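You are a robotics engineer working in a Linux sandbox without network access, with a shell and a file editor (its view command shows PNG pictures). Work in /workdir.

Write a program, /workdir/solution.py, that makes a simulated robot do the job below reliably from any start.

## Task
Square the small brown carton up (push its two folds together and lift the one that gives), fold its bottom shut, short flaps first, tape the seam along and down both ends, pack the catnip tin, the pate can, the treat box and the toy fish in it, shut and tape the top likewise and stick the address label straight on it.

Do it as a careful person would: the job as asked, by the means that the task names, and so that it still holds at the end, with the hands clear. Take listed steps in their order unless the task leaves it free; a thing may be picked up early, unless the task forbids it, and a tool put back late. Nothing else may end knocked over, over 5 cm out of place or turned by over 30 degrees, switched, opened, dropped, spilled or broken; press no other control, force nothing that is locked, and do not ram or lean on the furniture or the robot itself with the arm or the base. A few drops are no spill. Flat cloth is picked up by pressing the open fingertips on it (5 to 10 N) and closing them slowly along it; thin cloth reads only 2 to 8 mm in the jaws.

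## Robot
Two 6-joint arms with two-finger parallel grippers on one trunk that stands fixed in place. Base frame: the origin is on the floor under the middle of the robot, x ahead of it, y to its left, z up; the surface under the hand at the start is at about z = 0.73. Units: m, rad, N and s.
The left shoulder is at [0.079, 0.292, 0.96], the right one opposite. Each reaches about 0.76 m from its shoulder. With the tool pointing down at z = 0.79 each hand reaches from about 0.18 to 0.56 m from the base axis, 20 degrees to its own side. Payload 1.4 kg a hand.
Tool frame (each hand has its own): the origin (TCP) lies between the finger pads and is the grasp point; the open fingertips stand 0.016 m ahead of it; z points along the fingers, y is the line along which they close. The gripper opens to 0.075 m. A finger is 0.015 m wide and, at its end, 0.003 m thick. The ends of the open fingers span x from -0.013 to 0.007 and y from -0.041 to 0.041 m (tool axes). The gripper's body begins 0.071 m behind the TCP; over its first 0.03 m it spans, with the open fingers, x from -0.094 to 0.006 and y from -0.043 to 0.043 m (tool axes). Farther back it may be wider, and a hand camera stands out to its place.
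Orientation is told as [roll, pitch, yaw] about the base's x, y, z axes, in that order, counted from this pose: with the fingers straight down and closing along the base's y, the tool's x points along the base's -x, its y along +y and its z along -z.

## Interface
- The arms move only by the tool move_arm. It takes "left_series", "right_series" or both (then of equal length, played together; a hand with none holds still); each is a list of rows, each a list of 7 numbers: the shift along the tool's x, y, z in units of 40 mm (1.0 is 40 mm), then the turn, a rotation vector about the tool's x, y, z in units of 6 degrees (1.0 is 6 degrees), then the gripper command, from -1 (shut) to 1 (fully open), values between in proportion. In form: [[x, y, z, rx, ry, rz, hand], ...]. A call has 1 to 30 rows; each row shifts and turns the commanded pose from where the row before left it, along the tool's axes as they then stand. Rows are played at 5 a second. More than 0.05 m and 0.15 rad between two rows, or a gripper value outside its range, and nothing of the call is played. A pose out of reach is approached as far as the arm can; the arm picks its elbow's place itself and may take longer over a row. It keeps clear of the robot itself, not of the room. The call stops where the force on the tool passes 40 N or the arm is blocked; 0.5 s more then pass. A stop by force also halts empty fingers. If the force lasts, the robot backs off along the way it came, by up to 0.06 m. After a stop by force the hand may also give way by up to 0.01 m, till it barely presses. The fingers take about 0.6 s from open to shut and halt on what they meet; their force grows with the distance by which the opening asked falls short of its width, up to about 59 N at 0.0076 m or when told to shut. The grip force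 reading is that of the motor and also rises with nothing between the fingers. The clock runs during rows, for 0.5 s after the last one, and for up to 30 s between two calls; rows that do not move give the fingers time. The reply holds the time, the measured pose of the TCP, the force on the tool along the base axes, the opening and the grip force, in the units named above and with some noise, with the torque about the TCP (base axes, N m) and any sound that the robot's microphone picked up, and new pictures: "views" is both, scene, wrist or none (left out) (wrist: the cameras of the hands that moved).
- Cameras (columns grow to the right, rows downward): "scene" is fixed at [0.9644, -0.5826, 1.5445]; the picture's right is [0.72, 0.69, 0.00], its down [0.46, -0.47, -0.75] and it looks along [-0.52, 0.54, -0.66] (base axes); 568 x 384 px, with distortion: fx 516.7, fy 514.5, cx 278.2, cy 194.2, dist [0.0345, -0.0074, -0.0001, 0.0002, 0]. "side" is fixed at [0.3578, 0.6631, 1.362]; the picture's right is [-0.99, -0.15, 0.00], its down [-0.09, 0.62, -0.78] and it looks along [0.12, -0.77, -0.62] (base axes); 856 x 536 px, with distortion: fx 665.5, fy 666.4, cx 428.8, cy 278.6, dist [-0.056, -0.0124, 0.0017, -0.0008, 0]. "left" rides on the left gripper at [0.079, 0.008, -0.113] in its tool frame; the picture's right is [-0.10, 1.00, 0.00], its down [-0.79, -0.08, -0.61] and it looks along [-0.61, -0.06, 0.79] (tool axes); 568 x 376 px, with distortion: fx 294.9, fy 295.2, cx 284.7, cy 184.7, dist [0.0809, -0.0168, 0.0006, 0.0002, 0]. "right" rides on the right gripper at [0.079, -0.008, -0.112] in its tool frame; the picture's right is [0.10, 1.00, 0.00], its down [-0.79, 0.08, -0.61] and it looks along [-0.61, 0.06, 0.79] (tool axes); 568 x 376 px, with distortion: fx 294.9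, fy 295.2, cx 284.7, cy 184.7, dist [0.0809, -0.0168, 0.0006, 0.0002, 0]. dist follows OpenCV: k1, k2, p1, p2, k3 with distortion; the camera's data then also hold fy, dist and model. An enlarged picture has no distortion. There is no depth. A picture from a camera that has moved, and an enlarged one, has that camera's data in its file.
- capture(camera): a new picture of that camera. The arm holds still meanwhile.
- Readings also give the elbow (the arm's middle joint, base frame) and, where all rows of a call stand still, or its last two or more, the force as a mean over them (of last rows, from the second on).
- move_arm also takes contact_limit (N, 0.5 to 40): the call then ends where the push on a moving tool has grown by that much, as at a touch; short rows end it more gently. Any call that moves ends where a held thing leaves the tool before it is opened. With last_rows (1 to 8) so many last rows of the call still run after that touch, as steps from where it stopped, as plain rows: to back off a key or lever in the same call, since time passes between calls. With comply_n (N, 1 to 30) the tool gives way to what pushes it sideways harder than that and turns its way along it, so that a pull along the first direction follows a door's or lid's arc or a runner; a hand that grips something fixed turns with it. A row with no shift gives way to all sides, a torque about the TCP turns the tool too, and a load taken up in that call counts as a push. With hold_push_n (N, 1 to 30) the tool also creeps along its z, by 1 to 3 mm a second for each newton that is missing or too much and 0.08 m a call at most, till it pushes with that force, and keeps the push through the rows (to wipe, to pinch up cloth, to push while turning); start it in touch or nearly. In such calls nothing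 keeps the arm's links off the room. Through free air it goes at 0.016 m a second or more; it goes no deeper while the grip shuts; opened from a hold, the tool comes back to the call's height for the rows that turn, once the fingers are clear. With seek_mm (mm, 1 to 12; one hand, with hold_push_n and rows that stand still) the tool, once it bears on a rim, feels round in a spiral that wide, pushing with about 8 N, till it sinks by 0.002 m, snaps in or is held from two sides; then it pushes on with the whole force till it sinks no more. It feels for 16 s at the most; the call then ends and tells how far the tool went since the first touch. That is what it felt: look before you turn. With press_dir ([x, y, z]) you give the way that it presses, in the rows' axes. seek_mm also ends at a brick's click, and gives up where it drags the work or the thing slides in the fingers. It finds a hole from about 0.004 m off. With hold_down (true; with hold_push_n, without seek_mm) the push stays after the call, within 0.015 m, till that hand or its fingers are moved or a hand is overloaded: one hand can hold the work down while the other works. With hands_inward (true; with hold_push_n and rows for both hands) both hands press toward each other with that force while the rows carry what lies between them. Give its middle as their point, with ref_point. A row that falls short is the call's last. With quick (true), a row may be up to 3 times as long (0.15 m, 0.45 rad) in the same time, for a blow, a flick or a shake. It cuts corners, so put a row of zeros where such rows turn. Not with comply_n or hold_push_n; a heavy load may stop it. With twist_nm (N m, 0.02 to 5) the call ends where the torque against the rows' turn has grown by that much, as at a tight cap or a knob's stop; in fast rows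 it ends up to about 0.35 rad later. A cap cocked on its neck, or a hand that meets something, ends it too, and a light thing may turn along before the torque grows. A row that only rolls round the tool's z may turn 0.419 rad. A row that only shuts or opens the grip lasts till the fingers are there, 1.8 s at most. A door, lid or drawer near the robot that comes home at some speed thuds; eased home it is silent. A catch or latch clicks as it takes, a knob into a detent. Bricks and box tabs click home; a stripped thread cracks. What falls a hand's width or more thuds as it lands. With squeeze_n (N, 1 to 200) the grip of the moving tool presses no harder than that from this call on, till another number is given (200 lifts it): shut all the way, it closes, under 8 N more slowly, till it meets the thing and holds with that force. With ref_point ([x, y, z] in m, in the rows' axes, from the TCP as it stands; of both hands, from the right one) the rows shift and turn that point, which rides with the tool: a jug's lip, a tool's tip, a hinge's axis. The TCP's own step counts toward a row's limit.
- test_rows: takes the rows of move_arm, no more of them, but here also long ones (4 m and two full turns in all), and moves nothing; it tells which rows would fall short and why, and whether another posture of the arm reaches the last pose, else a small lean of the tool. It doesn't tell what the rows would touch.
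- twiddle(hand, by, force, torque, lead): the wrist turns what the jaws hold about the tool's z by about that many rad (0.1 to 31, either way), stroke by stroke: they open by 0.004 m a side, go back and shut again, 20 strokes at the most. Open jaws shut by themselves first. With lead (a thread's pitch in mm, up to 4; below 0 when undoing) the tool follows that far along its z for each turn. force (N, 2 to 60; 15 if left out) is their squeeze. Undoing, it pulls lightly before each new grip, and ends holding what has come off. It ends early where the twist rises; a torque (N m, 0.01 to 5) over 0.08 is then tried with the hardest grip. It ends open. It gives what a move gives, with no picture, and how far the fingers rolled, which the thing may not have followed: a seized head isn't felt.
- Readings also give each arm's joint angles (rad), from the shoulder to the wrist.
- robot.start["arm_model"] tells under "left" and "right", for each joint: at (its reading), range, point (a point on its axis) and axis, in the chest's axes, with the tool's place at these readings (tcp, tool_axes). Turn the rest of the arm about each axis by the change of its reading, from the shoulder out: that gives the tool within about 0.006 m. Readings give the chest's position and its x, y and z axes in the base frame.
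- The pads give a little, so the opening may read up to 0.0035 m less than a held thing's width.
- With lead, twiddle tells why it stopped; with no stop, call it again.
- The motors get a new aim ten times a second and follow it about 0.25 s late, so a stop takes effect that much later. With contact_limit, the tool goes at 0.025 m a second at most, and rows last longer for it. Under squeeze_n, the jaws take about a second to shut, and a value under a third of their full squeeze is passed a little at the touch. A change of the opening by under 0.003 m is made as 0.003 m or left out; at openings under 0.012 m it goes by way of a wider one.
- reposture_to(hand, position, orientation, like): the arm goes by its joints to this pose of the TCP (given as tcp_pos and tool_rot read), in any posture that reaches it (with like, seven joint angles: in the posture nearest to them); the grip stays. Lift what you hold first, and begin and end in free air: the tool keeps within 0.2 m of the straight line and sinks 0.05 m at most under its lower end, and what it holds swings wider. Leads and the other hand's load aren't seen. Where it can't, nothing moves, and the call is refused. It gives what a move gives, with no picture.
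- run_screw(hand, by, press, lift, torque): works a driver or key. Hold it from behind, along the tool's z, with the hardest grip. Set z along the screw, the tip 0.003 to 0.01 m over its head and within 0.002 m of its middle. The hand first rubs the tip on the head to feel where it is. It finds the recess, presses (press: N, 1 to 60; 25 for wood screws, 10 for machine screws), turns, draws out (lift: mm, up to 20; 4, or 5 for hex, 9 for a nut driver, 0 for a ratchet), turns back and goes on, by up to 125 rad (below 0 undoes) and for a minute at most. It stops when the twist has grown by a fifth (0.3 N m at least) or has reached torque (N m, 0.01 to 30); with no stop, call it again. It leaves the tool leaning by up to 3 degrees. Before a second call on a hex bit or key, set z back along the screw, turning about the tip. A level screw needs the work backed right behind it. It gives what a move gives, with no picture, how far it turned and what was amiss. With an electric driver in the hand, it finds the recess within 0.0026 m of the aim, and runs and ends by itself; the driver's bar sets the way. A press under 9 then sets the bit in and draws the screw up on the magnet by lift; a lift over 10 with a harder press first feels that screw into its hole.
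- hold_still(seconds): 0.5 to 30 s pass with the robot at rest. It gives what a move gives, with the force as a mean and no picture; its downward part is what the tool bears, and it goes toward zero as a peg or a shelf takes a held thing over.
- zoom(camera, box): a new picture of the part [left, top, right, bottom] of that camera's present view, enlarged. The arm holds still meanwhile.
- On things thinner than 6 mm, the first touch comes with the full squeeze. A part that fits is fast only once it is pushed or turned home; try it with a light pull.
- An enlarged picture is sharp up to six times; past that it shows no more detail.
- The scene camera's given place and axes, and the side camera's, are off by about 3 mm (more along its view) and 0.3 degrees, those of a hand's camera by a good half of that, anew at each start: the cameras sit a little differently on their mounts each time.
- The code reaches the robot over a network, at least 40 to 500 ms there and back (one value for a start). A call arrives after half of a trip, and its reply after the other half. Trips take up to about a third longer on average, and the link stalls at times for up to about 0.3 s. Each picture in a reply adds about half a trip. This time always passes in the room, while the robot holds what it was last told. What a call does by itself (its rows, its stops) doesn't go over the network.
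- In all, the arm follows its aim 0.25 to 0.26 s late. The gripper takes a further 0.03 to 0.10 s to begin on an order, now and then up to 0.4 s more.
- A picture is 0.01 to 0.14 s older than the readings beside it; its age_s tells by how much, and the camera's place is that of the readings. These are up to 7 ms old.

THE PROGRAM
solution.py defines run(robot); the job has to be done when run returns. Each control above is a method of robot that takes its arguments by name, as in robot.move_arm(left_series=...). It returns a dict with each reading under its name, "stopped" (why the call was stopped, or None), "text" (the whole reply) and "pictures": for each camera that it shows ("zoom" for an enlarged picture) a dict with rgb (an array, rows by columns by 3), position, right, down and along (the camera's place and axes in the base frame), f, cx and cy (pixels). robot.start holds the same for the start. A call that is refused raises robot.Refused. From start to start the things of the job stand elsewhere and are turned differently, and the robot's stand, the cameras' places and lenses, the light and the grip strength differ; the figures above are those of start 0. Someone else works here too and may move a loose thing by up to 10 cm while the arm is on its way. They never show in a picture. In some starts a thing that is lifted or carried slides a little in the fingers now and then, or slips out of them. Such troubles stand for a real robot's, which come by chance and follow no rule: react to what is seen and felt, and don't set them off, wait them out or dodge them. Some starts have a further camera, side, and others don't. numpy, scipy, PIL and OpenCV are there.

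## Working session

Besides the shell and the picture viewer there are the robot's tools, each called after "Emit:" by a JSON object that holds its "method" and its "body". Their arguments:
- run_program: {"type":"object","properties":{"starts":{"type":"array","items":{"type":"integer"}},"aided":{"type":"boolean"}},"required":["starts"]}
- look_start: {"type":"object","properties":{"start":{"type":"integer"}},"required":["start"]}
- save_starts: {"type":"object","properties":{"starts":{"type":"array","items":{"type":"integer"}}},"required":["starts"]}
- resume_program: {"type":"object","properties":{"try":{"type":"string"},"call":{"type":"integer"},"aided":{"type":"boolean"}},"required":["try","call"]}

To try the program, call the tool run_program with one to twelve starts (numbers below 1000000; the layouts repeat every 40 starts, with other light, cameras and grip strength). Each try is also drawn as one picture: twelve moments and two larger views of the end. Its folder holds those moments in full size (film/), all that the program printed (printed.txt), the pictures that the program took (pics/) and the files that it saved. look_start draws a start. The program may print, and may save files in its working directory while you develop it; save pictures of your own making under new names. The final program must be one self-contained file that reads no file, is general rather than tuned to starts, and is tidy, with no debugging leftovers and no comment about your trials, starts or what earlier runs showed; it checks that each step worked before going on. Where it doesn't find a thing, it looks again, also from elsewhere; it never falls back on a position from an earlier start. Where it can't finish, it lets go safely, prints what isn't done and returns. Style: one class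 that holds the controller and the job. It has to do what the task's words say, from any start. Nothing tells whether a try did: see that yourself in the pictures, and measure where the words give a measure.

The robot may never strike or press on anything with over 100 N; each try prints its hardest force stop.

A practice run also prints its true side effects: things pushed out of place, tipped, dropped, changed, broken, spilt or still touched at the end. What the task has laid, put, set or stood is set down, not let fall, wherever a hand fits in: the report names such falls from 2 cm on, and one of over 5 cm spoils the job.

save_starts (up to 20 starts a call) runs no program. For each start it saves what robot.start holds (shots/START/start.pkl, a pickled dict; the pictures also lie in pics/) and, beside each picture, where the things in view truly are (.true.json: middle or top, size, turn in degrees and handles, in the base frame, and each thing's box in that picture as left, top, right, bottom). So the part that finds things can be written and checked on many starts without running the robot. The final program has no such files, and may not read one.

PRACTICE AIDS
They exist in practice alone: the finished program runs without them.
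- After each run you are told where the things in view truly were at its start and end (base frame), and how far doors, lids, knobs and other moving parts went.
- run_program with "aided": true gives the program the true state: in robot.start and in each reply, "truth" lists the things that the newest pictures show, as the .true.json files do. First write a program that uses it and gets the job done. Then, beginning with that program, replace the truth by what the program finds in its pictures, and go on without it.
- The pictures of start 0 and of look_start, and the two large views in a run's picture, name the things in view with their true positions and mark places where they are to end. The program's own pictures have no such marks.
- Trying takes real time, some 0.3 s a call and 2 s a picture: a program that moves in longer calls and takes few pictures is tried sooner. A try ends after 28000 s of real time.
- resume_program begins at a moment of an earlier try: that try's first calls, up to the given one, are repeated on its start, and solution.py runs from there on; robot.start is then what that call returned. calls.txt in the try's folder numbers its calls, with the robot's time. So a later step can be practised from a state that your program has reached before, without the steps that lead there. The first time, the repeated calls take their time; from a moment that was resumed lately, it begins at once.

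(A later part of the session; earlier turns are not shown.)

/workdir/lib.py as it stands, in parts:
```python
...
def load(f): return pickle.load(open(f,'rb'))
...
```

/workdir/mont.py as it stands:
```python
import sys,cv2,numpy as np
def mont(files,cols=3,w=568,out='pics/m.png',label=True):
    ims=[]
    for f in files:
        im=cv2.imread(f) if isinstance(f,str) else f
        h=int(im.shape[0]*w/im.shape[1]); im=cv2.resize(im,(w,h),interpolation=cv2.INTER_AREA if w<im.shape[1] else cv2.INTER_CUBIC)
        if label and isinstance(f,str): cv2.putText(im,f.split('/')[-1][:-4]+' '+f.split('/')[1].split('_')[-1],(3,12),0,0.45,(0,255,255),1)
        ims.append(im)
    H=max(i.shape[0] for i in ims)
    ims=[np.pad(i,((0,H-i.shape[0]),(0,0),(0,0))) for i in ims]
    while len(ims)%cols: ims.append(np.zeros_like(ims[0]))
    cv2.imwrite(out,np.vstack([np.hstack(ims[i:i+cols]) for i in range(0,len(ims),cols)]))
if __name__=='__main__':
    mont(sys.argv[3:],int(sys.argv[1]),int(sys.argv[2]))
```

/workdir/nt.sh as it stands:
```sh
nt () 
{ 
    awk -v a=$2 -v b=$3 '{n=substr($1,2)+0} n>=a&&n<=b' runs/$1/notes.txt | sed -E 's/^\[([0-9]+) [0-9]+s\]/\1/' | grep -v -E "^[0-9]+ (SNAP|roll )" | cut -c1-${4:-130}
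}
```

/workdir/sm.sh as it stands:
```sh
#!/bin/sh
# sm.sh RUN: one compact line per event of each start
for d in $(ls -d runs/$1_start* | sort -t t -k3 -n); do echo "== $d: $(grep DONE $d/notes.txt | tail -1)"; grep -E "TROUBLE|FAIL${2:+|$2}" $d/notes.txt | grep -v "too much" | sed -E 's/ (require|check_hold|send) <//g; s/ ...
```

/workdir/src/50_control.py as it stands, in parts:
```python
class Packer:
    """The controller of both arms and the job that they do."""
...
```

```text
truly, at the end (base frame, m): small brown carton middle [0.493, -0.018, 0.784], turned -156.0 degrees; catnip tin middle [0.496, 0.032, 0.756], turned -140.0 degrees; pate can middle [0.449, 0.01, 0.754], turned -91.0 degrees; treat box middle [0.452, 0.087, 0.754], turned -66.0 degrees; toy fish middle [0.386, 0.053, 0.75], turned 24.0 degrees; address label middle [0.67, -0.085, 0.807], turned -76.0 degrees
truly, parts that move: small brown carton left bottom flap turns from 90 (shut) to 0 (open) degrees: 0 at the start, 0 to 158.3 on the way, 89.7 at the end; small brown carton front bottom flap turns from 90 (shut) to 0 (open) degrees: 0 at the start, -2.7 to 90.6 on the way, 90 at the end; small brown carton left wall turns from 90 (shut) to 0 (open) degrees: 2 at the start, 2 to 135 on the way, 87.4 at the end; small brown carton back bottom flap turns from 90 (shut) to 0 (open) degrees: 0 at the start, -16.5 to 90.7 on the way, 90 at the end; small brown carton right bottom flap turns from 90 (shut) to 0 (open) degrees: -0 at the start, -0 to 162.8 on the way, 89.7 at the end; small brown carton back wall turns from 90 (shut) to 0 (open) degrees: 178 at the start, 45 to 178 on the way, 92.6 at the end; small brown carton left top flap turns from 90 (shut) to 0 (open) degrees: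 0 at the start, -61.9 to 162.6 on the way, 98.1 at the end; small brown carton front top flap turns from 90 (shut) to 0 (open) degrees: 0 at the start, -61.4 to 90.5 on the way, 90.5 at the end

start 7: the program ran to its end; ended at 446 s after 187 calls; force stops 1, the hardest at 42 N; side effects: kitten carton right is still touched; kitten carton left is still touched; picture: runs/064_start7/film.png
truly, at the start (base frame, m): small brown carton middle [0.429, 0.033, 0.734], turned -12.0 degrees; catnip tin middle [0.664, -0.195, 0.75], turned -89.0 degrees; small brown carton inside top [0.421, -0.011, 0.81], turned -12.0 degrees; pate can middle [0.366, -0.325, 0.747], turned 42.0 degrees; treat box middle [0.486, -0.217, 0.748], turned -116.0 degrees; toy fish middle [0.499, -0.367, 0.743], turned -90.0 degrees; address label middle [0.618, -0.302, 0.807], turned -99.0 degrees; small brown carton left wall middle [0.4, 0.039, 0.74], turned to 2.0 degrees (shut 90.0, open 0.0); small brown carton left bottom flap middle [0.383, -0.044, 0.74], turned to 0.0 degrees (shut 90.0, open 0.0); small brown carton left top flap middle [0.417, 0.122, 0.74], turned to 0.0 degrees (shut 90.0, open 0.0); small brown carton front bottom flap middle [0.412, -0.054, 0.734], turned to 0.0 degrees (shut 90.0, open 0.0); small brown carton front top flap middle [0.447, 0.12, 0.734], turned to 0.0 degrees (shut 90.0, open 0.0); small brown carton back bottom flap middle [0.559, -0.084, 0.743], turned to 0.0 degrees (shut 90.0, open 0.0); small brown carton back wall middle [0.576, 0.003, 0.743], turned to 178.0 degrees (shut 90.0, open 0.0); small brown carton back top flap middle [0.594, 0.09, 0.743], turned to 0.0 degrees (shut 90.0, open 0.0); label feeder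 middle [0.644, -0.306, 0.769], turned -99.0 degrees
truly, at the end (base frame, m): small brown carton middle [0.39, -0.026, 0.741], turned -112.0 degrees; catnip tin middle [0.328, -0.54, 0.748], turned -100.0 degrees; small brown carton inside top [0.347, -0.015, 0.818], turned -112.0 degrees; pate can middle [0.33, -0.458, 0.745], turned 41.0 degrees; treat box middle [0.423, -0.425, 0.747], turned -173.0 degrees; toy fish middle [0.499, -0.367, 0.743], turned -90.0 degrees; address label middle [0.618, -0.302, 0.807], turned -99.0 degrees; small brown carton right wall middle [0.338, -0.158, 0.801], turned to 66.1 degrees (shut 90.0, open 0.0); small brown carton left wall middle [0.417, 0.04, 0.818], turned to 66.1 degrees (shut 90.0, open 0.0); small brown carton right top flap middle [0.417, -0.189, 0.801], turned to 0.0 degrees (shut 90.0, open 0.0); small brown carton right bottom flap middle [0.259, -0.126, 0.801], turned to -0.3 degrees (shut 90.0, open 0.0); small brown carton left bottom flap middle [0.338, 0.072, 0.818], turned to -0.7 degrees (shut 90.0, open 0.0); small brown carton back wall middle [0.364, -0.092, 0.878], turned to 113.9 degrees (shut 90.0, open 0.0); small brown carton left top flap middle [0.496, 0.008, 0.818], turned to 0.2 degrees (shut 90.0, open 0.0); small brown carton back top flap middle [0.447, -0.125, 0.877], turned to 0.1 degrees (shut 90.0, open 0.0); small brown carton back bottom flap middle [0.282, -0.059, 0.877], turned to 0.7 degrees (shut 90.0, open 0.0)
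truly, parts that move: small brown carton left wall turns from 90 (shut) to 0 (open) degrees: 2 at the start, 2 to 66.1 on the way, 66.1 at the end; small brown carton left bottom flap turns from 90 (shut) to 0 (open) degrees: 0 at the start, -0.7 to 0 on the way, -0.7 at the end; small brown carton left top flap turns from 90 (shut) to 0 (open) degrees: 0 at the start, 0 to 0.4 on the way, 0.2 at the end; small brown carton front bottom flap turns from 90 (shut) to 0 (open) degrees: 0 at the start, 0 to 1.2 on the way, 1.2 at the end; small brown carton front top flap turns from 90 (shut) to 0 (open) degrees: 0 at the start, 0 to 0.9 on the way, 0.9 at the end; small brown carton back bottom flap turns from 90 (shut) to 0 (open) degrees: 0 at the start, 0 to 0.7 on the way, 0.7 at the end; small brown carton back wall turns from 90 (shut) to 0 (open) degrees: 178 at the start, 113.9 to 178 on the way, 113.9 at the end; small brown carton back top flap turns from 90 (shut) to 0 (open) degrees: 0 at the start, 0 to 0.1 on the way, 0.1 at the end

start 8: the program ran to its end; ended at 1809 s after 861 calls; force stops 0; side effects: none; picture: runs/064_start8/film.png
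truly, at the start (base frame, m): small brown carton middle [0.447, 0.085, 0.734], turned -76.0 degrees; catnip tin middle [0.478, -0.223, 0.75], turned -92.0 degrees; small brown carton inside top [0.404, 0.073, 0.81], turned -76.0 degrees; pate can middle [0.352, -0.28, 0.747], turned -25.0 degrees; treat box middle [0.719, -0.037, 0.748], turned -165.0 degrees; toy fish middle [0.551, -0.28, 0.743], turned 120.0 degrees; address label middle [0.644, -0.272, 0.807], turned -98.0 degrees; small brown carton back bottom flap middle [0.399, -0.083, 0.743], turned to 0.0 degrees (shut 90.0, open 0.0); small brown carton left bottom flap middle [0.357, 0.093, 0.74], turned to 0.0 degrees (shut 90.0, open 0.0); small brown carton front bottom flap middle [0.361, 0.062, 0.734], turned to 0.0 degrees (shut 90.0, open 0.0); small brown carton back wall middle [0.485, -0.061, 0.743], turned to 178.0 degrees (shut 90.0, open 0.0); small brown carton left wall middle [0.44, 0.114, 0.74], turned to 2.0 degrees (shut 90.0, open 0.0); small brown carton back top flap middle [0.571, -0.039, 0.743], turned to 0.0 degrees (shut 90.0, open 0.0); small brown carton left top flap middle [0.522, 0.135, 0.74], turned to 0.0 degrees (shut 90.0, open 0.0); small brown carton front top flap middle [0.533, 0.107, 0.734], turned to 0.0 degrees (shut 90.0, open 0.0); label feeder middle [0.669, -0.276, 0.769], turned -98.0 degrees
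truly, at the end (base frame, m): small brown carton middle [0.442, -0.022, 0.784], turned -156.0 degrees; catnip tin middle [0.439, 0.024, 0.756], turned -123.0 degrees; pate can middle [0.389, 0.003, 0.754], turned 141.0 degrees; treat box middle [0.399, 0.083, 0.755], turned 113.0 degrees; toy fish middle [0.33, 0.052, 0.75], turned -155.0 degrees; address label middle [0.393, 0.078, 0.837], turned -67.0 degrees
truly, parts that move: small brown carton back bottom flap turns from 90 (shut) to 0 (open) degrees: 0 at the start, -14.5 to 90.5 on the way, 90 at the end; small brown carton left bottom flap turns from 90 (shut) to 0 (open) degrees: 0 at the start, 0 to 161.8 on the way, 89.7 at the end; small brown carton front bottom flap turns from 90 (shut) to 0 (open) degrees: 0 at the start, -6.2 to 90.5 on the way, 90 at the end; small brown carton back wall turns from 90 (shut) to 0 (open) degrees: 178 at the start, 50 to 178 on the way, 92.6 at the end; small brown carton left wall turns from 90 (shut) to 0 (open) degrees: 2 at the start, 2 to 130 on the way, 87.4 at the end; small brown carton back top flap turns from 90 (shut) to 0 (open) degrees: 0 at the start, -61.4 to 90.4 on the way, 90.3 at the end; small brown carton left top flap turns from 90 (shut) to 0 (open) degrees: 0 at the start, -62.1 to 159.8 on the way, 96.2 at the end; small brown carton front top flap turns from 90 (shut) to 0 (open) degrees: 0 at the start, -60.7 to 90.5 on the way, 90.4 at the end

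start 10: the program ran to its end; ended at 214 s after 97 calls; force stops 0; side effects: none; picture: runs/064_start10/film.png
truly, at the start (base frame, m): small brown carton middle [0.483, 0.185, 0.734], turned -106.0 degrees; catnip tin middle [0.403, -0.113, 0.75], turned 77.0 degrees; small brown carton inside top [0.44, 0.197, 0.81], turned -106.0 degrees; pate can middle [0.391, -0.215, 0.747], turned 114.0 degrees; treat box middle [0.67, 0.013, 0.748], turned -162.0 degrees; toy fish middle [0.302, -0.079, 0.743], turned -103.0 degrees; address label middle [0.64, -0.14, 0.807], turned -84.0 degrees; small brown carton left bottom flap middle [0.41, 0.238, 0.74], turned to 0.0 degrees (shut 90.0, open 0.0); small brown carton front bottom flap middle [0.398, 0.21, 0.734], turned to 0.0 degrees (shut 90.0, open 0.0); small brown carton left wall middle [0.491, 0.214, 0.74], turned to 2.0 degrees (shut 90.0, open 0.0); small brown carton back bottom flap middle [0.355, 0.066, 0.743], turned to 0.0 degrees (shut 90.0, open 0.0); small brown carton right bottom flap middle [0.351, 0.036, 0.736], turned to -0.0 degrees (shut 90.0, open 0.0); small brown carton right wall middle [0.432, 0.012, 0.736], turned to 2.0 degrees (shut 90.0, open 0.0); small brown carton back wall middle [0.441, 0.041, 0.743], turned to 178.0 degrees (shut 90.0, open 0.0); small brown carton left top flap middle [0.573, 0.19, 0.74], turned to 0.0 degrees (shut 90.0, open 0.0); small brown carton front top flap middle [0.568, 0.16, 0.734], turned to 0.0 degrees (shut 90.0, open 0.0)
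truly, at the end (base frame, m): small brown carton middle [0.483, 0.185, 0.734], turned -106.0 degrees; catnip tin middle [0.421, -0.454, 0.748], turned 77.0 degrees; small brown carton inside top [0.44, 0.197, 0.81], turned -106.0 degrees; pate can middle [0.451, -0.296, 0.745], turned 114.0 degrees; treat box middle [0.67, 0.013, 0.748], turned -162.0 degrees; toy fish middle [0.33, -0.452, 0.741], turned -100.0 degrees; address label middle [0.64, -0.14, 0.807], turned -84.0 degrees
truly, parts that move: small brown carton left bottom flap turns from 90 (shut) to 0 (open) degrees: 0 at the start, 0 to 0 on the way, 0 at the end; small brown carton front bottom flap turns from 90 (shut) to 0 (open) degrees: 0 at the start, 0 to 0 on the way, 0 at the end; small brown carton left wall turns from 90 (shut) to 0 (open) degrees: 2 at the start, 2 to 2 on the way, 2 at the end; small brown carton back bottom flap turns from 90 (shut) to 0 (open) degrees: 0 at the start, 0 to 0 on the way, 0 at the end; small brown carton right bottom flap turns from 90 (shut) to 0 (open) degrees: -0 at the start, -0 to -0 on the way, -0 at the end; small brown carton right wall turns from 90 (shut) to 0 (open) degrees: 2 at the start, 2 to 2 on the way, 2 at the end; small brown carton back wall turns from 90 (shut) to 0 (open) degrees: 178 at the start, 178 to 178 on the way, 178 at the end; small brown carton left top flap turns from 90 (shut) to 0 (open) degrees: 0 at the start, 0 to 0 on the way, 0 at the end

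start 13: the program ran to its end; ended at 1947 s after 806 calls; force stops 0; side effects: none; picture: runs/064_start13/film.png
truly, at the start (base frame, m): small brown carton middle [0.51, 0.09, 0.734], turned -90.0 degrees; catnip tin middle [0.368, -0.232, 0.75], turned -73.0 degrees; small brown carton inside top [0.465, 0.09, 0.81], turned -90.0 degrees; pate can middle [0.368, -0.329, 0.747], turned -166.0 degrees; treat box middle [0.455, -0.261, 0.748], turned -74.0 degrees; toy fish middle [0.528, -0.366, 0.743], turned 50.0 degrees; address label middle [0.64, -0.29, 0.807], turned -90.0 degrees; small brown carton front bottom flap middle [0.421, 0.09, 0.734], turned to 0.0 degrees (shut 90.0, open 0.0); small brown carton left bottom flap middle [0.425, 0.12, 0.74], turned to 0.0 degrees (shut 90.0, open 0.0); small brown carton back bottom flap middle [0.421, -0.06, 0.743], turned to 0.0 degrees (shut 90.0, open 0.0); small brown carton right bottom flap middle [0.425, -0.09, 0.736], turned to -0.0 degrees (shut 90.0, open 0.0); small brown carton left wall middle [0.51, 0.12, 0.74], turned to 2.0 degrees (shut 90.0, open 0.0); small brown carton back wall middle [0.51, -0.06, 0.743], turned to 178.0 degrees (shut 90.0, open 0.0); small brown carton right wall middle [0.51, -0.09, 0.736], turned to 2.0 degrees (shut 90.0, open 0.0); small brown carton left top flap middle [0.595, 0.12, 0.74], turned to 0.0 degrees (shut 90.0, open 0.0); small brown carton front top flap middle [0.599, 0.09, 0.734], turned to 0.0 degrees (shut 90.0, open 0.0)
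truly, at the end (base frame, m): small brown carton middle [0.447, -0.016, 0.784], turned -156.0 degrees; catnip tin middle [0.444, 0.029, 0.756], turned -86.0 degrees; pate can middle [0.396, 0.006, 0.754], turned -1.0 degrees; treat box middle [0.402, 0.091, 0.754], turned -68.0 degrees; toy fish middle [0.335, 0.056, 0.75], turned -151.0 degrees; address label middle [0.424, 0.022, 0.837], turned -66.0 degrees
truly, parts that move: small brown carton front bottom flap turns from 90 (shut) to 0 (open) degrees: 0 at the start, -0.3 to 90.5 on the way, 90 at the end; small brown carton left bottom flap turns from 90 (shut) to 0 (open) degrees: 0 at the start, 0 to 160.1 on the way, 89.7 at the end; small brown carton back bottom flap turns from 90 (shut) to 0 (open) degrees: 0 at the start, -15.6 to 90.5 on the way, 90 at the end; small brown carton right bottom flap turns from 90 (shut) to 0 (open) degrees: -0 at the start, -0 to 161.9 on the way, 89.7 at the end; small brown carton left wall turns from 90 (shut) to 0 (open) degrees: 2 at the start, 2 to 134.1 on the way, 87.4 at the end; small brown carton back wall turns from 90 (shut) to 0 (open) degrees: 178 at the start, 45.9 to 178 on the way, 92.6 at the end; small brown carton right wall turns from 90 (shut) to 0 (open) degrees: 2 at the start, 2 to 134.1 on the way, 87.4 at the end; small brown carton left top flap turns from 90 (shut) to 0 (open) degrees: 0 at the start, -62.1 to 161.1 on the way, 97.2 at the end

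start 15: the program ran to its end; ended at 1447 s after 616 calls; force stops 0; side effects: kitten bites is still touched; picture: runs/064_start15/film.png
truly, at the start (base frame, m): small brown carton middle [0.438, 0.264, 0.734], turned 172.0 degrees; catnip tin middle [0.25, -0.158, 0.75], turned 12.0 degrees; small brown carton inside top [0.444, 0.309, 0.81], turned 172.0 degrees; pate can middle [0.434, 0.088, 0.747], turned 86.0 degrees; treat box middle [0.351, -0.162, 0.748], turned 148.0 degrees; toy fish middle [0.236, -0.017, 0.743], turned -99.0 degrees; address label middle [0.49, -0.09, 0.807], turned -90.0 degrees; small brown carton back wall middle [0.289, 0.285, 0.743], turned to 178.0 degrees (shut 90.0, open 0.0); small brown carton back top flap middle [0.277, 0.197, 0.743], turned to 0.0 degrees (shut 90.0, open 0.0); small brown carton right top flap middle [0.248, 0.205, 0.736], turned to -0.0 degrees (shut 90.0, open 0.0); small brown carton back bottom flap middle [0.302, 0.373, 0.743], turned to 0.0 degrees (shut 90.0, open 0.0); label feeder middle [0.516, -0.09, 0.769], turned -90.0 degrees; small brown carton front top flap middle [0.426, 0.176, 0.734], turned to 0.0 degrees (shut 90.0, open 0.0); small brown carton left wall middle [0.468, 0.26, 0.74], turned to 2.0 degrees (shut 90.0, open 0.0); small brown carton left top flap middle [0.456, 0.176, 0.74], turned to 0.0 degrees (shut 90.0, open 0.0); small brown carton front bottom flap middle [0.45, 0.352, 0.734], turned to 0.0 degrees (shut 90.0, open 0.0)
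truly, at the end (base frame, m): small brown carton middle [0.388, 0.092, 0.784], turned -31.0 degrees; catnip tin middle [0.355, -0.459, 0.748], turned 11.0 degrees; small brown carton inside top [0.348, 0.026, 0.74], turned -31.0 degrees; treat box middle [0.317, 0.001, 0.772], turned -119.0 degrees; toy fish middle [0.382, -0.031, 0.76], turned -18.0 degrees; address label middle [0.49, -0.09, 0.807], turned -90.0 degrees; small brown carton back wall middle [0.315, -0.043, 0.784], turned to 92.6 degrees (shut 90.0, open 0.0); small brown carton back bottom flap middle [0.334, -0.01, 0.734], turned to 90.3 degrees (shut 90.0, open 0.0); small brown carton left bottom flap middle [0.293, 0.061, 0.74], turned to 93.6 degrees (shut 90.0, open 0.0); small brown carton front bottom flap middle [0.368, 0.059, 0.734], turned to 90.2 degrees (shut 90.0, open 0.0); small brown carton left wall middle [0.259, 0.079, 0.784], turned to 87.4 degrees (shut 90.0, open 0.0); small brown carton right bottom flap middle [0.409, -0.012, 0.738], turned to 90.0 degrees (shut 90.0, open 0.0); small brown carton back top flap middle [0.304, -0.06, 0.868], turned to -31.7 degrees (shut 90.0, open 0.0); small brown carton right wall middle [0.443, -0.03, 0.784], turned to 87.4 degrees (shut 90.0, open 0.0); small brown carton left top flap middle [0.241, 0.089, 0.863], turned to -32.3 degrees (shut 90.0, open 0.0); small brown carton front top flap middle [0.398, 0.109, 0.868], turned to -31.8 degrees (shut 90.0, open 0.0)
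truly, parts that move: small brown carton back wall turns from 90 (shut) to 0 (open) degrees: 178 at the start, 45 to 178 on the way, 92.6 at the end; small brown carton back top flap turns from 90 (shut) to 0 (open) degrees: 0 at the start, -61.6 to 4.9 on the way, -31.7 at the end; small brown carton right top flap turns from 90 (shut) to 0 (open) degrees: -0 at the start, -61.8 to 11.1 on the way, -31.5 at the end; small brown carton back bottom flap turns from 90 (shut) to 0 (open) degrees: 0 at the start, -17 to 90.5 on the way, 90.3 at the end; small brown carton front top flap turns from 90 (shut) to 0 (open) degrees: 0 at the start, -61.2 to 2.6 on the way, -31.8 at the end; small brown carton left wall turns from 90 (shut) to 0 (open) degrees: 2 at the start, 2 to 135 on the way, 87.4 at the end; small brown carton left top flap turns from 90 (shut) to 0 (open) degrees: 0 at the start, -62.8 to 1.3 on the way, -32.3 at the end; small brown carton front bottom flap turns from 90 (shut) to 0 (open) degrees: 0 at the start, -1.3 to 90.5 on the way, 90.2 at the end

start 22: the program ran to its end; ended at 1933 s after 867 calls; force stops 2, the hardest at 40 N; side effects: none; picture: runs/064_start22/film.png
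truly, at the start (base frame, m): small brown carton middle [0.367, 0.069, 0.734], turned -100.0 degrees; catnip tin middle [0.253, -0.225, 0.75], turned -23.0 degrees; small brown carton inside top [0.323, 0.077, 0.81], turned -100.0 degrees; pate can middle [0.333, -0.253, 0.747], turned -15.0 degrees; treat box middle [0.52, -0.175, 0.748], turned 89.0 degrees; toy fish middle [0.433, -0.327, 0.743], turned 84.0 degrees; address label middle [0.528, -0.309, 0.807], turned -77.0 degrees; small brown carton left bottom flap middle [0.288, 0.113, 0.74], turned to 0.0 degrees (shut 90.0, open 0.0); small brown carton left wall middle [0.372, 0.099, 0.74], turned to 2.0 degrees (shut 90.0, open 0.0); small brown carton front bottom flap middle [0.279, 0.084, 0.734], turned to 0.0 degrees (shut 90.0, open 0.0); small brown carton left top flap middle [0.456, 0.085, 0.74], turned to 0.0 degrees (shut 90.0, open 0.0); small brown carton front top flap middle [0.455, 0.054, 0.734], turned to 0.0 degrees (shut 90.0, open 0.0); small brown carton back bottom flap middle [0.254, -0.064, 0.743], turned to 0.0 degrees (shut 90.0, open 0.0); small brown carton back wall middle [0.342, -0.079, 0.743], turned to 178.0 degrees (shut 90.0, open 0.0); small brown carton back top flap middle [0.43, -0.094, 0.743], turned to 0.0 degrees (shut 90.0, open 0.0); red tape gun middle [0.409, 0.28, 0.761], turned 0.0 degrees
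truly, at the end (base frame, m): small brown carton middle [0.449, -0.013, 0.784], turned -156.0 degrees; small brown carton inside top [0.417, 0.057, 0.74], turned -156.0 degrees; treat box middle [0.405, 0.089, 0.754], turned 116.0 degrees; address label middle [0.424, 0.023, 0.837], turned -66.0 degrees
truly, parts that move: small brown carton left bottom flap turns from 90 (shut) to 0 (open) degrees: 0 at the start, 0 to 164.4 on the way, 89.7 at the end; small brown carton left wall turns from 90 (shut) to 0 (open) degrees: 2 at the start, 2 to 133.8 on the way, 87.5 at the end; small brown carton front bottom flap turns from 90 (shut) to 0 (open) degrees: 0 at the start, -4.2 to 90.5 on the way, 90 at the end; small brown carton left top flap turns from 90 (shut) to 0 (open) degrees: 0 at the start, -62.5 to 164.5 on the way, 99.5 at the end; small brown carton front top flap turns from 90 (shut) to 0 (open) degrees: 0 at the start, -60.5 to 90.5 on the way, 90.5 at the end; small brown carton back bottom flap turns from 90 (shut) to 0 (open) degrees: 0 at the start, -16.3 to 90.5 on the way, 90 at the end; small brown carton back wall turns from 90 (shut) to 0 (open) degrees: 178 at the start, 46.2 to 178 on the way, 92.5 at the end; small brown carton back top flap turns from 90 (shut) to 0 (open) degrees: 0 at the start, -61.8 to 90.4 on the way, 90.3 at the end

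start 26: the program ran to its end; ended at 1962 s after 838 calls; force stops 1, the hardest at 40 N; side effects: none; picture: runs/064_start26/film.png
truly, at the start (base frame, m): small brown carton middle [0.328, 0.279, 0.734], turned -104.0 degrees; catnip tin middle [0.25, -0.118, 0.75], turned 22.0 degrees; small brown carton inside top [0.285, 0.29, 0.81], turned -104.0 degrees; pate can middle [0.337, -0.131, 0.747], turned -180.0 degrees; treat box middle [0.306, -0.028, 0.748], turned 82.0 degrees; toy fish middle [0.44, -0.181, 0.743], turned -172.0 degrees; address label middle [0.448, -0.07, 0.807], turned -99.0 degrees; small brown carton left wall middle [0.336, 0.308, 0.74], turned to 2.0 degrees (shut 90.0, open 0.0); small brown carton left bottom flap middle [0.253, 0.329, 0.74], turned to 0.0 degrees (shut 90.0, open 0.0); small brown carton front bottom flap middle [0.242, 0.301, 0.734], turned to 0.0 degrees (shut 90.0, open 0.0); small brown carton left top flap middle [0.418, 0.288, 0.74], turned to 0.0 degrees (shut 90.0, open 0.0); small brown carton front top flap middle [0.415, 0.258, 0.734], turned to 0.0 degrees (shut 90.0, open 0.0); small brown carton right wall middle [0.285, 0.104, 0.736], turned to 2.0 degrees (shut 90.0, open 0.0); small brown carton right top flap middle [0.367, 0.084, 0.736], turned to -0.0 degrees (shut 90.0, open 0.0); small brown carton back wall middle [0.292, 0.134, 0.743], turned to 178.0 degrees (shut 90.0, open 0.0); small brown carton back top flap middle [0.378, 0.112, 0.743], turned to 0.0 degrees (shut 90.0, open 0.0)
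truly, at the end (base frame, m): small brown carton middle [0.474, 0.046, 0.784], turned -148.0 degrees; catnip tin middle [0.472, 0.095, 0.756], turned 12.0 degrees; small brown carton inside top [0.434, 0.111, 0.74], turned -148.0 degrees; pate can middle [0.426, 0.069, 0.754], turned -16.0 degrees; treat box middle [0.424, 0.146, 0.754], turned -60.0 degrees; toy fish middle [0.362, 0.104, 0.75], turned -150.0 degrees; address label middle [0.448, -0.07, 0.807], turned -99.0 degrees
truly, parts that move: small brown carton left wall turns from 90 (shut) to 0 (open) degrees: 2 at the start, 2 to 125.6 on the way, 87.4 at the end; small brown carton left bottom flap turns from 90 (shut) to 0 (open) degrees: 0 at the start, 0 to 164 on the way, 89.7 at the end; small brown carton front bottom flap turns from 90 (shut) to 0 (open) degrees: 0 at the start, -9.4 to 90.6 on the way, 90 at the end; small brown carton left top flap turns from 90 (shut) to 0 (open) degrees: 0 at the start, -61.7 to 157.5 on the way, 94.8 at the end; small brown carton front top flap turns from 90 (shut) to 0 (open) degrees: 0 at the start, -60.4 to 90.4 on the way, 90.4 at the end; small brown carton right wall turns from 90 (shut) to 0 (open) degrees: 2 at the start, 2 to 125.6 on the way, 87.4 at the end; small brown carton right top flap turns from 90 (shut) to 0 (open) degrees: -0 at the start, -61 to 156.1 on the way, 93.7 at the end; small brown carton back wall turns from 90 (shut) to 0 (open) degrees: 178 at the start, 54.4 to 178 on the way, 92.6 at the end

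start 31: the program ran to its end; ended at 360 s after 169 calls; force stops 0; side effects: none; picture: runs/064_start31/film.png
truly, at the start (base frame, m): small brown carton middle [0.367, 0.299, 0.734], turned -87.0 degrees; catnip tin middle [0.222, 0.067, 0.75], turned -62.0 degrees; small brown carton inside top [0.322, 0.296, 0.81], turned -87.0 degrees; pate can middle [0.254, -0.126, 0.747], turned 167.0 degrees; treat box middle [0.324, -0.018, 0.748], turned 54.0 degrees; toy fish middle [0.358, -0.149, 0.743], turned 3.0 degrees; address label middle [0.483, -0.06, 0.807], turned -111.0 degrees; small brown carton front bottom flap middle [0.278, 0.294, 0.734], turned to 0.0 degrees (shut 90.0, open 0.0); small brown carton left bottom flap middle [0.28, 0.324, 0.74], turned to 0.0 degrees (shut 90.0, open 0.0); small brown carton right bottom flap middle [0.293, 0.114, 0.736], turned to -0.0 degrees (shut 90.0, open 0.0); small brown carton left wall middle [0.365, 0.329, 0.74], turned to 2.0 degrees (shut 90.0, open 0.0); small brown carton back bottom flap middle [0.287, 0.144, 0.743], turned to 0.0 degrees (shut 90.0, open 0.0); small brown carton back wall middle [0.376, 0.149, 0.743], turned to 178.0 degrees (shut 90.0, open 0.0); small brown carton right wall middle [0.378, 0.119, 0.736], turned to 2.0 degrees (shut 90.0, open 0.0); small brown carton left top flap middle [0.45, 0.334, 0.74], turned to 0.0 degrees (shut 90.0, open 0.0); small brown carton front top flap middle [0.456, 0.304, 0.734], turned to 0.0 degrees (shut 90.0, open 0.0)
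truly, at the end (base frame, m): small brown carton middle [0.325, 0.125, 0.734], turned -99.0 degrees; catnip tin middle [0.354, -0.542, 0.748], turned -63.0 degrees; pate can middle [0.354, -0.452, 0.745], turned 169.0 degrees; treat box middle [0.388, -0.368, 0.746], turned 83.0 degrees; toy fish middle [0.265, -0.452, 0.741], turned -84.0 degrees; address label middle [0.483, -0.06, 0.807], turned -111.0 degrees; small brown carton back wall middle [0.325, 0.127, 0.887], turned to 89.2 degrees (shut 90.0, open 0.0); small brown carton back top flap middle [0.413, 0.113, 0.887], turned to 0.0 degrees (shut 90.0, open 0.0); small brown carton back bottom flap middle [0.238, 0.141, 0.887], turned to 0.0 degrees (shut 90.0, open 0.0)
truly, parts that move: small brown carton front bottom flap turns from 90 (shut) to 0 (open) degrees: 0 at the start, 0 to 0 on the way, 0 at the end; small brown carton left bottom flap turns from 90 (shut) to 0 (open) degrees: 0 at the start, 0 to 0 on the way, -0 at the end; small brown carton right bottom flap turns from 90 (shut) to 0 (open) degrees: -0 at the start, -0 to -0 on the way, -0 at the end; small brown carton left wall turns from 90 (shut) to 0 (open) degrees: 2 at the start, 2 to 135 on the way, 90.8 at the end; small brown carton back bottom flap turns from 90 (shut) to 0 (open) degrees: 0 at the start, 0 to 0 on the way, 0 at the end; small brown carton back wall turns from 90 (shut) to 0 (open) degrees: 178 at the start, 45 to 178 on the way, 89.2 at the end; small brown carton right wall turns from 90 (shut) to 0 (open) degrees: 2 at the start, 2 to 135 on the way, 90.8 at the end; small brown carton left top flap turns from 90 (shut) to 0 (open) degrees: 0 at the start, 0 to 1.4 on the way, 1.3 at the end
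```

```bash
cd /workdir && cp -r src dev/src_064; sh sm.sh 064 "BAD" 150
```

```text
== runs/064_start1: [171 404s] DONE square_up real 951 cpu 74
90 BAD catnip tin [ 3. -6.  0.] 0.0 tilt 0
171 no arm can tip the carton up tip_up
173 no arm can tip the carton up tip_up
174 no arm can tip the carton up tip_up
== runs/064_start2: [366 781s] DONE turn_over real 1768 cpu 133
282 BAD the gun does not sit well in the hand
491 the hand does not get into the carton stow
527 the hand does not get into the carton stow
564 the hand does not get into the carton stow
== runs/064_start3: [842 1770s] DONE gun_back real 3901 cpu 259
243 a move did not finish: stopped in row 1 (left hand): the force on the tool passed its limit at 40 N (the readings are from after the stop) stay < 
814 BAD carton [0.408 0.048 0.784] yaw 25 up 1.00 shear 93 [90 98 90 91 90 90 90 90]
822 a move did not finish: stopped in row 1 (left hand): the force on the tool passed its limit at 40 N (the readings are from after the stop) stay < 
849 BAD label feeder [11. -8. -0.] 1.9 tilt 0
859 BAD carton [0.408 0.048 0.784] yaw 25 up 1.00 shear 93 [90 98 90 91 90 90 90 90]
887 no arm can take the label take_label < lay_label
== runs/064_start6: [752 1895s] DONE gun_back real 4082 cpu 258
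762 FAIL stick_label <run_path>.Trouble: the label has come off
== runs/064_start7: [89 206s] DONE clear_mat real 655 cpu 70
133 a move did not finish: stopped in row 3 (left hand): the force on the tool passed its limit at 42 N (the readings are from after the stop) move < 
158 a fold has slipped off the fingertips check < push_folds
166 BAD carton [ 0.383 -0.035  0.761] yaw -114 up -0.00 shear 19 [1 0 1 0 1 0 0 0]
183 a fold has slipped off the fingertips check < push_folds
== runs/064_start8: [859 1808s] DONE stick_label real 3921 cpu 245
322 BAD carton [0.403 0.04  0.858] yaw 22 up 1.00 shear 90 [53 98 48 98  2  1  0  0]
818 BAD label feeder [10. -2. -0.] 1.0 tilt 0
== runs/064_start10: [44 116s] DONE survey real 488 cpu 72
71 the pate can is not in the hand travel < reach < put_down < set_aside
91 a pose is out of reach travel < reach < pick_up < set_aside
92 a pose is out of reach travel < reach < pick_up < set_aside
93 a pose is out of reach travel < reach < pick_up < set_aside
== runs/064_start13: [804 1946s] DONE stick_label real 4235 cpu 246
89 the toy fish is not where it was pick_up < set_aside
283 BAD the gun does not sit well in the hand
429 the toy fish is not in the hand pick_up < stow
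764 BAD label feeder [11. -1. -0.] 2.2 tilt 0
== runs/064_start15: [425 982s] DONE turn_over real 2252 cpu 158
344 BAD the gun does not sit well in the hand
538 the hand does not get into the carton stow
556 the treat box is not where it was pick_up < stow
579 the hand does not get into the carton stow
612 the hand does not get into the carton stow
== runs/064_start22: [865 1932s] DONE stick_label real 4140 cpu 267
314 BAD the gun does not sit well in the hand
559 the pate can is not in the hand travel < reach < stow
777 a move did not finish: stopped in row 1 (left hand): the force on the tool passed its limit at 40 N (the readings are from after the stop) stay < 
788 a move did not finish: stopped in row 1 (left hand): the force on the tool passed its limit at 40 N (the readings are from after the stop) stay < 
819 BAD label feeder [12.  0. -0.] 0.9 tilt 0
== runs/064_start26: [825 1927s] DONE gun_back real 4155 cpu 272
95 a move did not finish: stopped in row 3 (right hand): the force on the tool passed its limit at 40 N (the readings are from after the stop) move < 
318 BAD carton [0.383 0.077 0.858] yaw 16 up 1.00 shear 90 [53 99 46 94  2  0 -1  0]
332 BAD carton [0.382 0.077 0.858] yaw 17 up 1.00 shear 87 [53 99 46 94  2  0 -1  0]
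352 the tape has torn roll < tape_seam
835 FAIL stick_label <run_path>.Trouble: the label has come off
== runs/064_start31: [162 356s] DONE square_up real 819 cpu 102
162 no arm can tip the carton up tip_up
164 no arm can tip the carton up tip_up
165 no arm can tip the carton up tip_up
```

```bash
cd /workdir && ls runs/064_start13/ | grep -E "s0[78]" | tr '\n' ' '; . ./nt.sh; nt 064_start13 757 810 140; python3 mont.py 3 520 runs/064_start13/s*_{hang,laid,held,out,done}_scene.jpg runs/064_start8/s*_done_scene.jpg 2>&1 | tail -1
```

```text
s0776_hang_scene.jpg s0777_hang_side.jpg s0779_laid_scene.jpg s0780_laid_side.jpg s0783_held_scene.jpg s0784_held_side.jpg s0786_out_scene.jpg s0787_out_side.jpg s0805_done_scene.jpg s0806_done_side.jpg 759 DONE gun_back real 4007 cpu 242
761 see carton 0.73 [0.404 0.048 0.784] yaw 24 up 1 shear 90 [90. 99. 90. 92.]
761 off carton [0.407 0.048 0.784] yaw 24 up 1.00 shear 93 [90 97 90 94 90 90 90 90]
761 see address label 0.31 [ 0.384 -0.005] 25
761 pick label 0.67 [0.15, 0.6, 1] right
764 see label feeder 0.65 [ 0.671 -0.296] 2
764 BAD label feeder [11. -1. -0.] 2.2 tilt 0
771 see carton 0.67 [0.407 0.049 0.784] yaw 25 up 1 shear 90 [90. 99. 90. 92.]
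771 off carton [0.407 0.048 0.784] yaw 24 up 1.00 shear 93 [90 97 90 94 90 90 90 90]
771 pick lay 0.45 [0.42  0.019 0.837] [0.3, 0.0, 0]
780 laid right tip [ 0.39  -0.022  0.847] err mm [ 0.1 -0.2  2.5] deg [-0.1  0.1 -0.1] F [-2.2, -1.0, 3.6] open 0.0
784 held left tip [0.408 0.016 0.838] err mm [-1.2  2.6  9.2] deg [ 0.5  0.2 -0. ] F [1.1, -0.8, 9.7] open 0.0
784 held right tip [ 0.391 -0.022  0.847] err mm [ 0.4 -0.4  2.3] deg [-0.1 -0.2 -0. ] F [-0.3, 1.2, 1.8] open 0.0
787 out right tip [ 0.358 -0.036  0.846] err mm [-0.4  0.1 -1.5] deg [-0.1  0.4  0.1] F [1.3, 1.6, -2.8] open 0.014
795 see carton 0.66 [0.404 0.047 0.784] yaw 25 up 1 shear 90 [90. 99. 90. 92.]
795 off carton [0.407 0.048 0.784] yaw 25 up 1.00 shear 93 [90 97 90 94 90 90 90 90]
795 see address label 0.86 [0.417 0.017] 24
803 see carton 0.66 [0.406 0.047 0.784] yaw 25 up 1 shear 90 [90. 99. 90. 92.]
803 off carton [0.407 0.048 0.784] yaw 25 up 1.00 shear 93 [90 97 90 94 90 90 90 90]
803 see address label 0.83 [0.418 0.017] 24
804 DONE stick_label real 4235 cpu 246
806 END
```

View /workdir/pics/m.png

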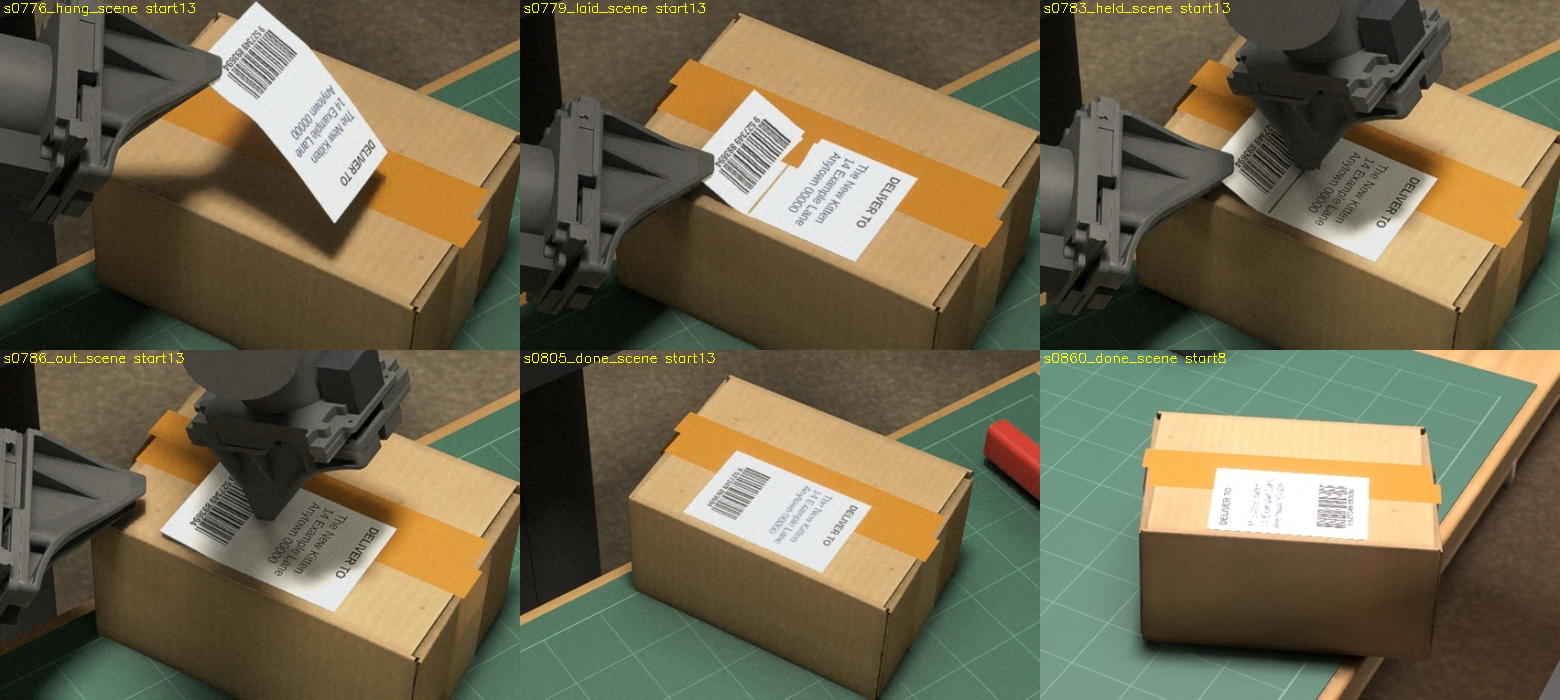

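```bash
cd /workdir && . ./nt.sh; nt 064_start1 120 172 120 | grep -v "off carton"; echo; nt 064_start31 105 163 120 | grep -v "off carton"; echo; nt 064_start10 66 92 140; grep -h " mat " runs/064_start{1,31}/notes.txt; cat > w/st.py <<'EOF'
from lib import *
class Stub:
    Refused=KeyError
def restored(run,n=None,ck=None):
    """a Packer with the calibration of a run and the state of its last record up to call n"""
    d='/workdir/runs/'+run; s=Packer.__new__(Packer); cks=sorted(glob.glob(d+'/ck_*.pkl'),key=lambda f:load(f)['calls'])
    s.__dict__.update(load([f for f in cks if n is None or load(f)['calls']<=n][-1] if ck is None else d+'/ck_%d.pkl'%ck)); s.note=lambda *a:print(*a); s.robot=Stub()
    return s
EOF
```

```text
120 see carton 0.74 [0.437 0.05  0.738] yaw -102 up 0 shear 2 [0. 0. 0. 0.]
120 pick drag ['left', 'right'] [0.437 0.05  0.738] [-0.017 -0.03   0.   ] [-12.864 -12.864]
131 see carton 0.77 [0.432 0.03  0.738] yaw -112 up 0 shear 2 [0. 0. 0. 0.]
170 see carton 0.75 [0.426 0.001 0.81 ] yaw -110 up 0 shear 81 [0. 0. 0. 0.]
171 DONE square_up real 951 cpu 74
171 pick tip up -1 None False
171 TROUBLE no arm can tip the carton up require < tip_up < achieve

107 DONE clear_mat real 548 cpu 60
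110 see carton 0.74 [0.366 0.219 0.738] yaw -86 up 0 shear 2 [0. 0. 0. 0.]
110 pick place 0.82 False [0.32 0.14] -1.77 now -0.07
110 pick drag ['left', 'right'] [0.366 0.219 0.738] [-0.046 -0.079  0.   ] [-15.079 -15.079]
121 see carton 0.77 [0.324 0.137 0.738] yaw -102 up 0 shear 2 [0. 0. 0. 0.]
161 see carton 0.75 [0.32  0.119 0.81 ] yaw -99 up 0 shear 90 [0. 0. 0. 0.]
162 DONE square_up real 819 cpu 102
162 pick tip up -1 None False
162 TROUBLE no arm can tip the carton up require < tip_up < achieve

70 TEXT stopped in row 8 (right hand): the held thing left the tool; the commanded pose is now the measured one
71 TROUBLE the pate can is not in the hand check_hold < send < send < travel < reach < put_down < set_aside < achieve
75 see pate can 0.69 [ 0.445 -0.301] 0
75 pick catnip tin right 1.0 [0, 0, 0, 1.75]
75 pick spot 0.63 [ 0.418 -0.46 ] 0
77 see catnip tin 0.75 [ 0.398 -0.116] 0
90 pick treat box left 0.32 [0, -0.2, -0.8, 0.0]
90 pick spot 0.2 [ 0.328 -0.31 ] 0
91 RANGE left [-0.36  1.56  0.01  0.75 -0.53  0.79]
91 TROUBLE a pose is out of reach require < send < send < travel < reach < pick_up < set_aside < achieve
92 pick treat box left 0.32 [0, -0.2, -0.8, 0.0]
92 pick spot 0.2 [ 0.328 -0.31 ] 0
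92 RANGE left [-0.36  1.56  0.01  0.75 -0.53  0.79]
92 TROUBLE a pose is out of reach require < send < send < travel < reach < pick_up < set_aside < achieve
[42 92s] mat 0.23 0.468
[42 79s] mat 0.182 0.568
```

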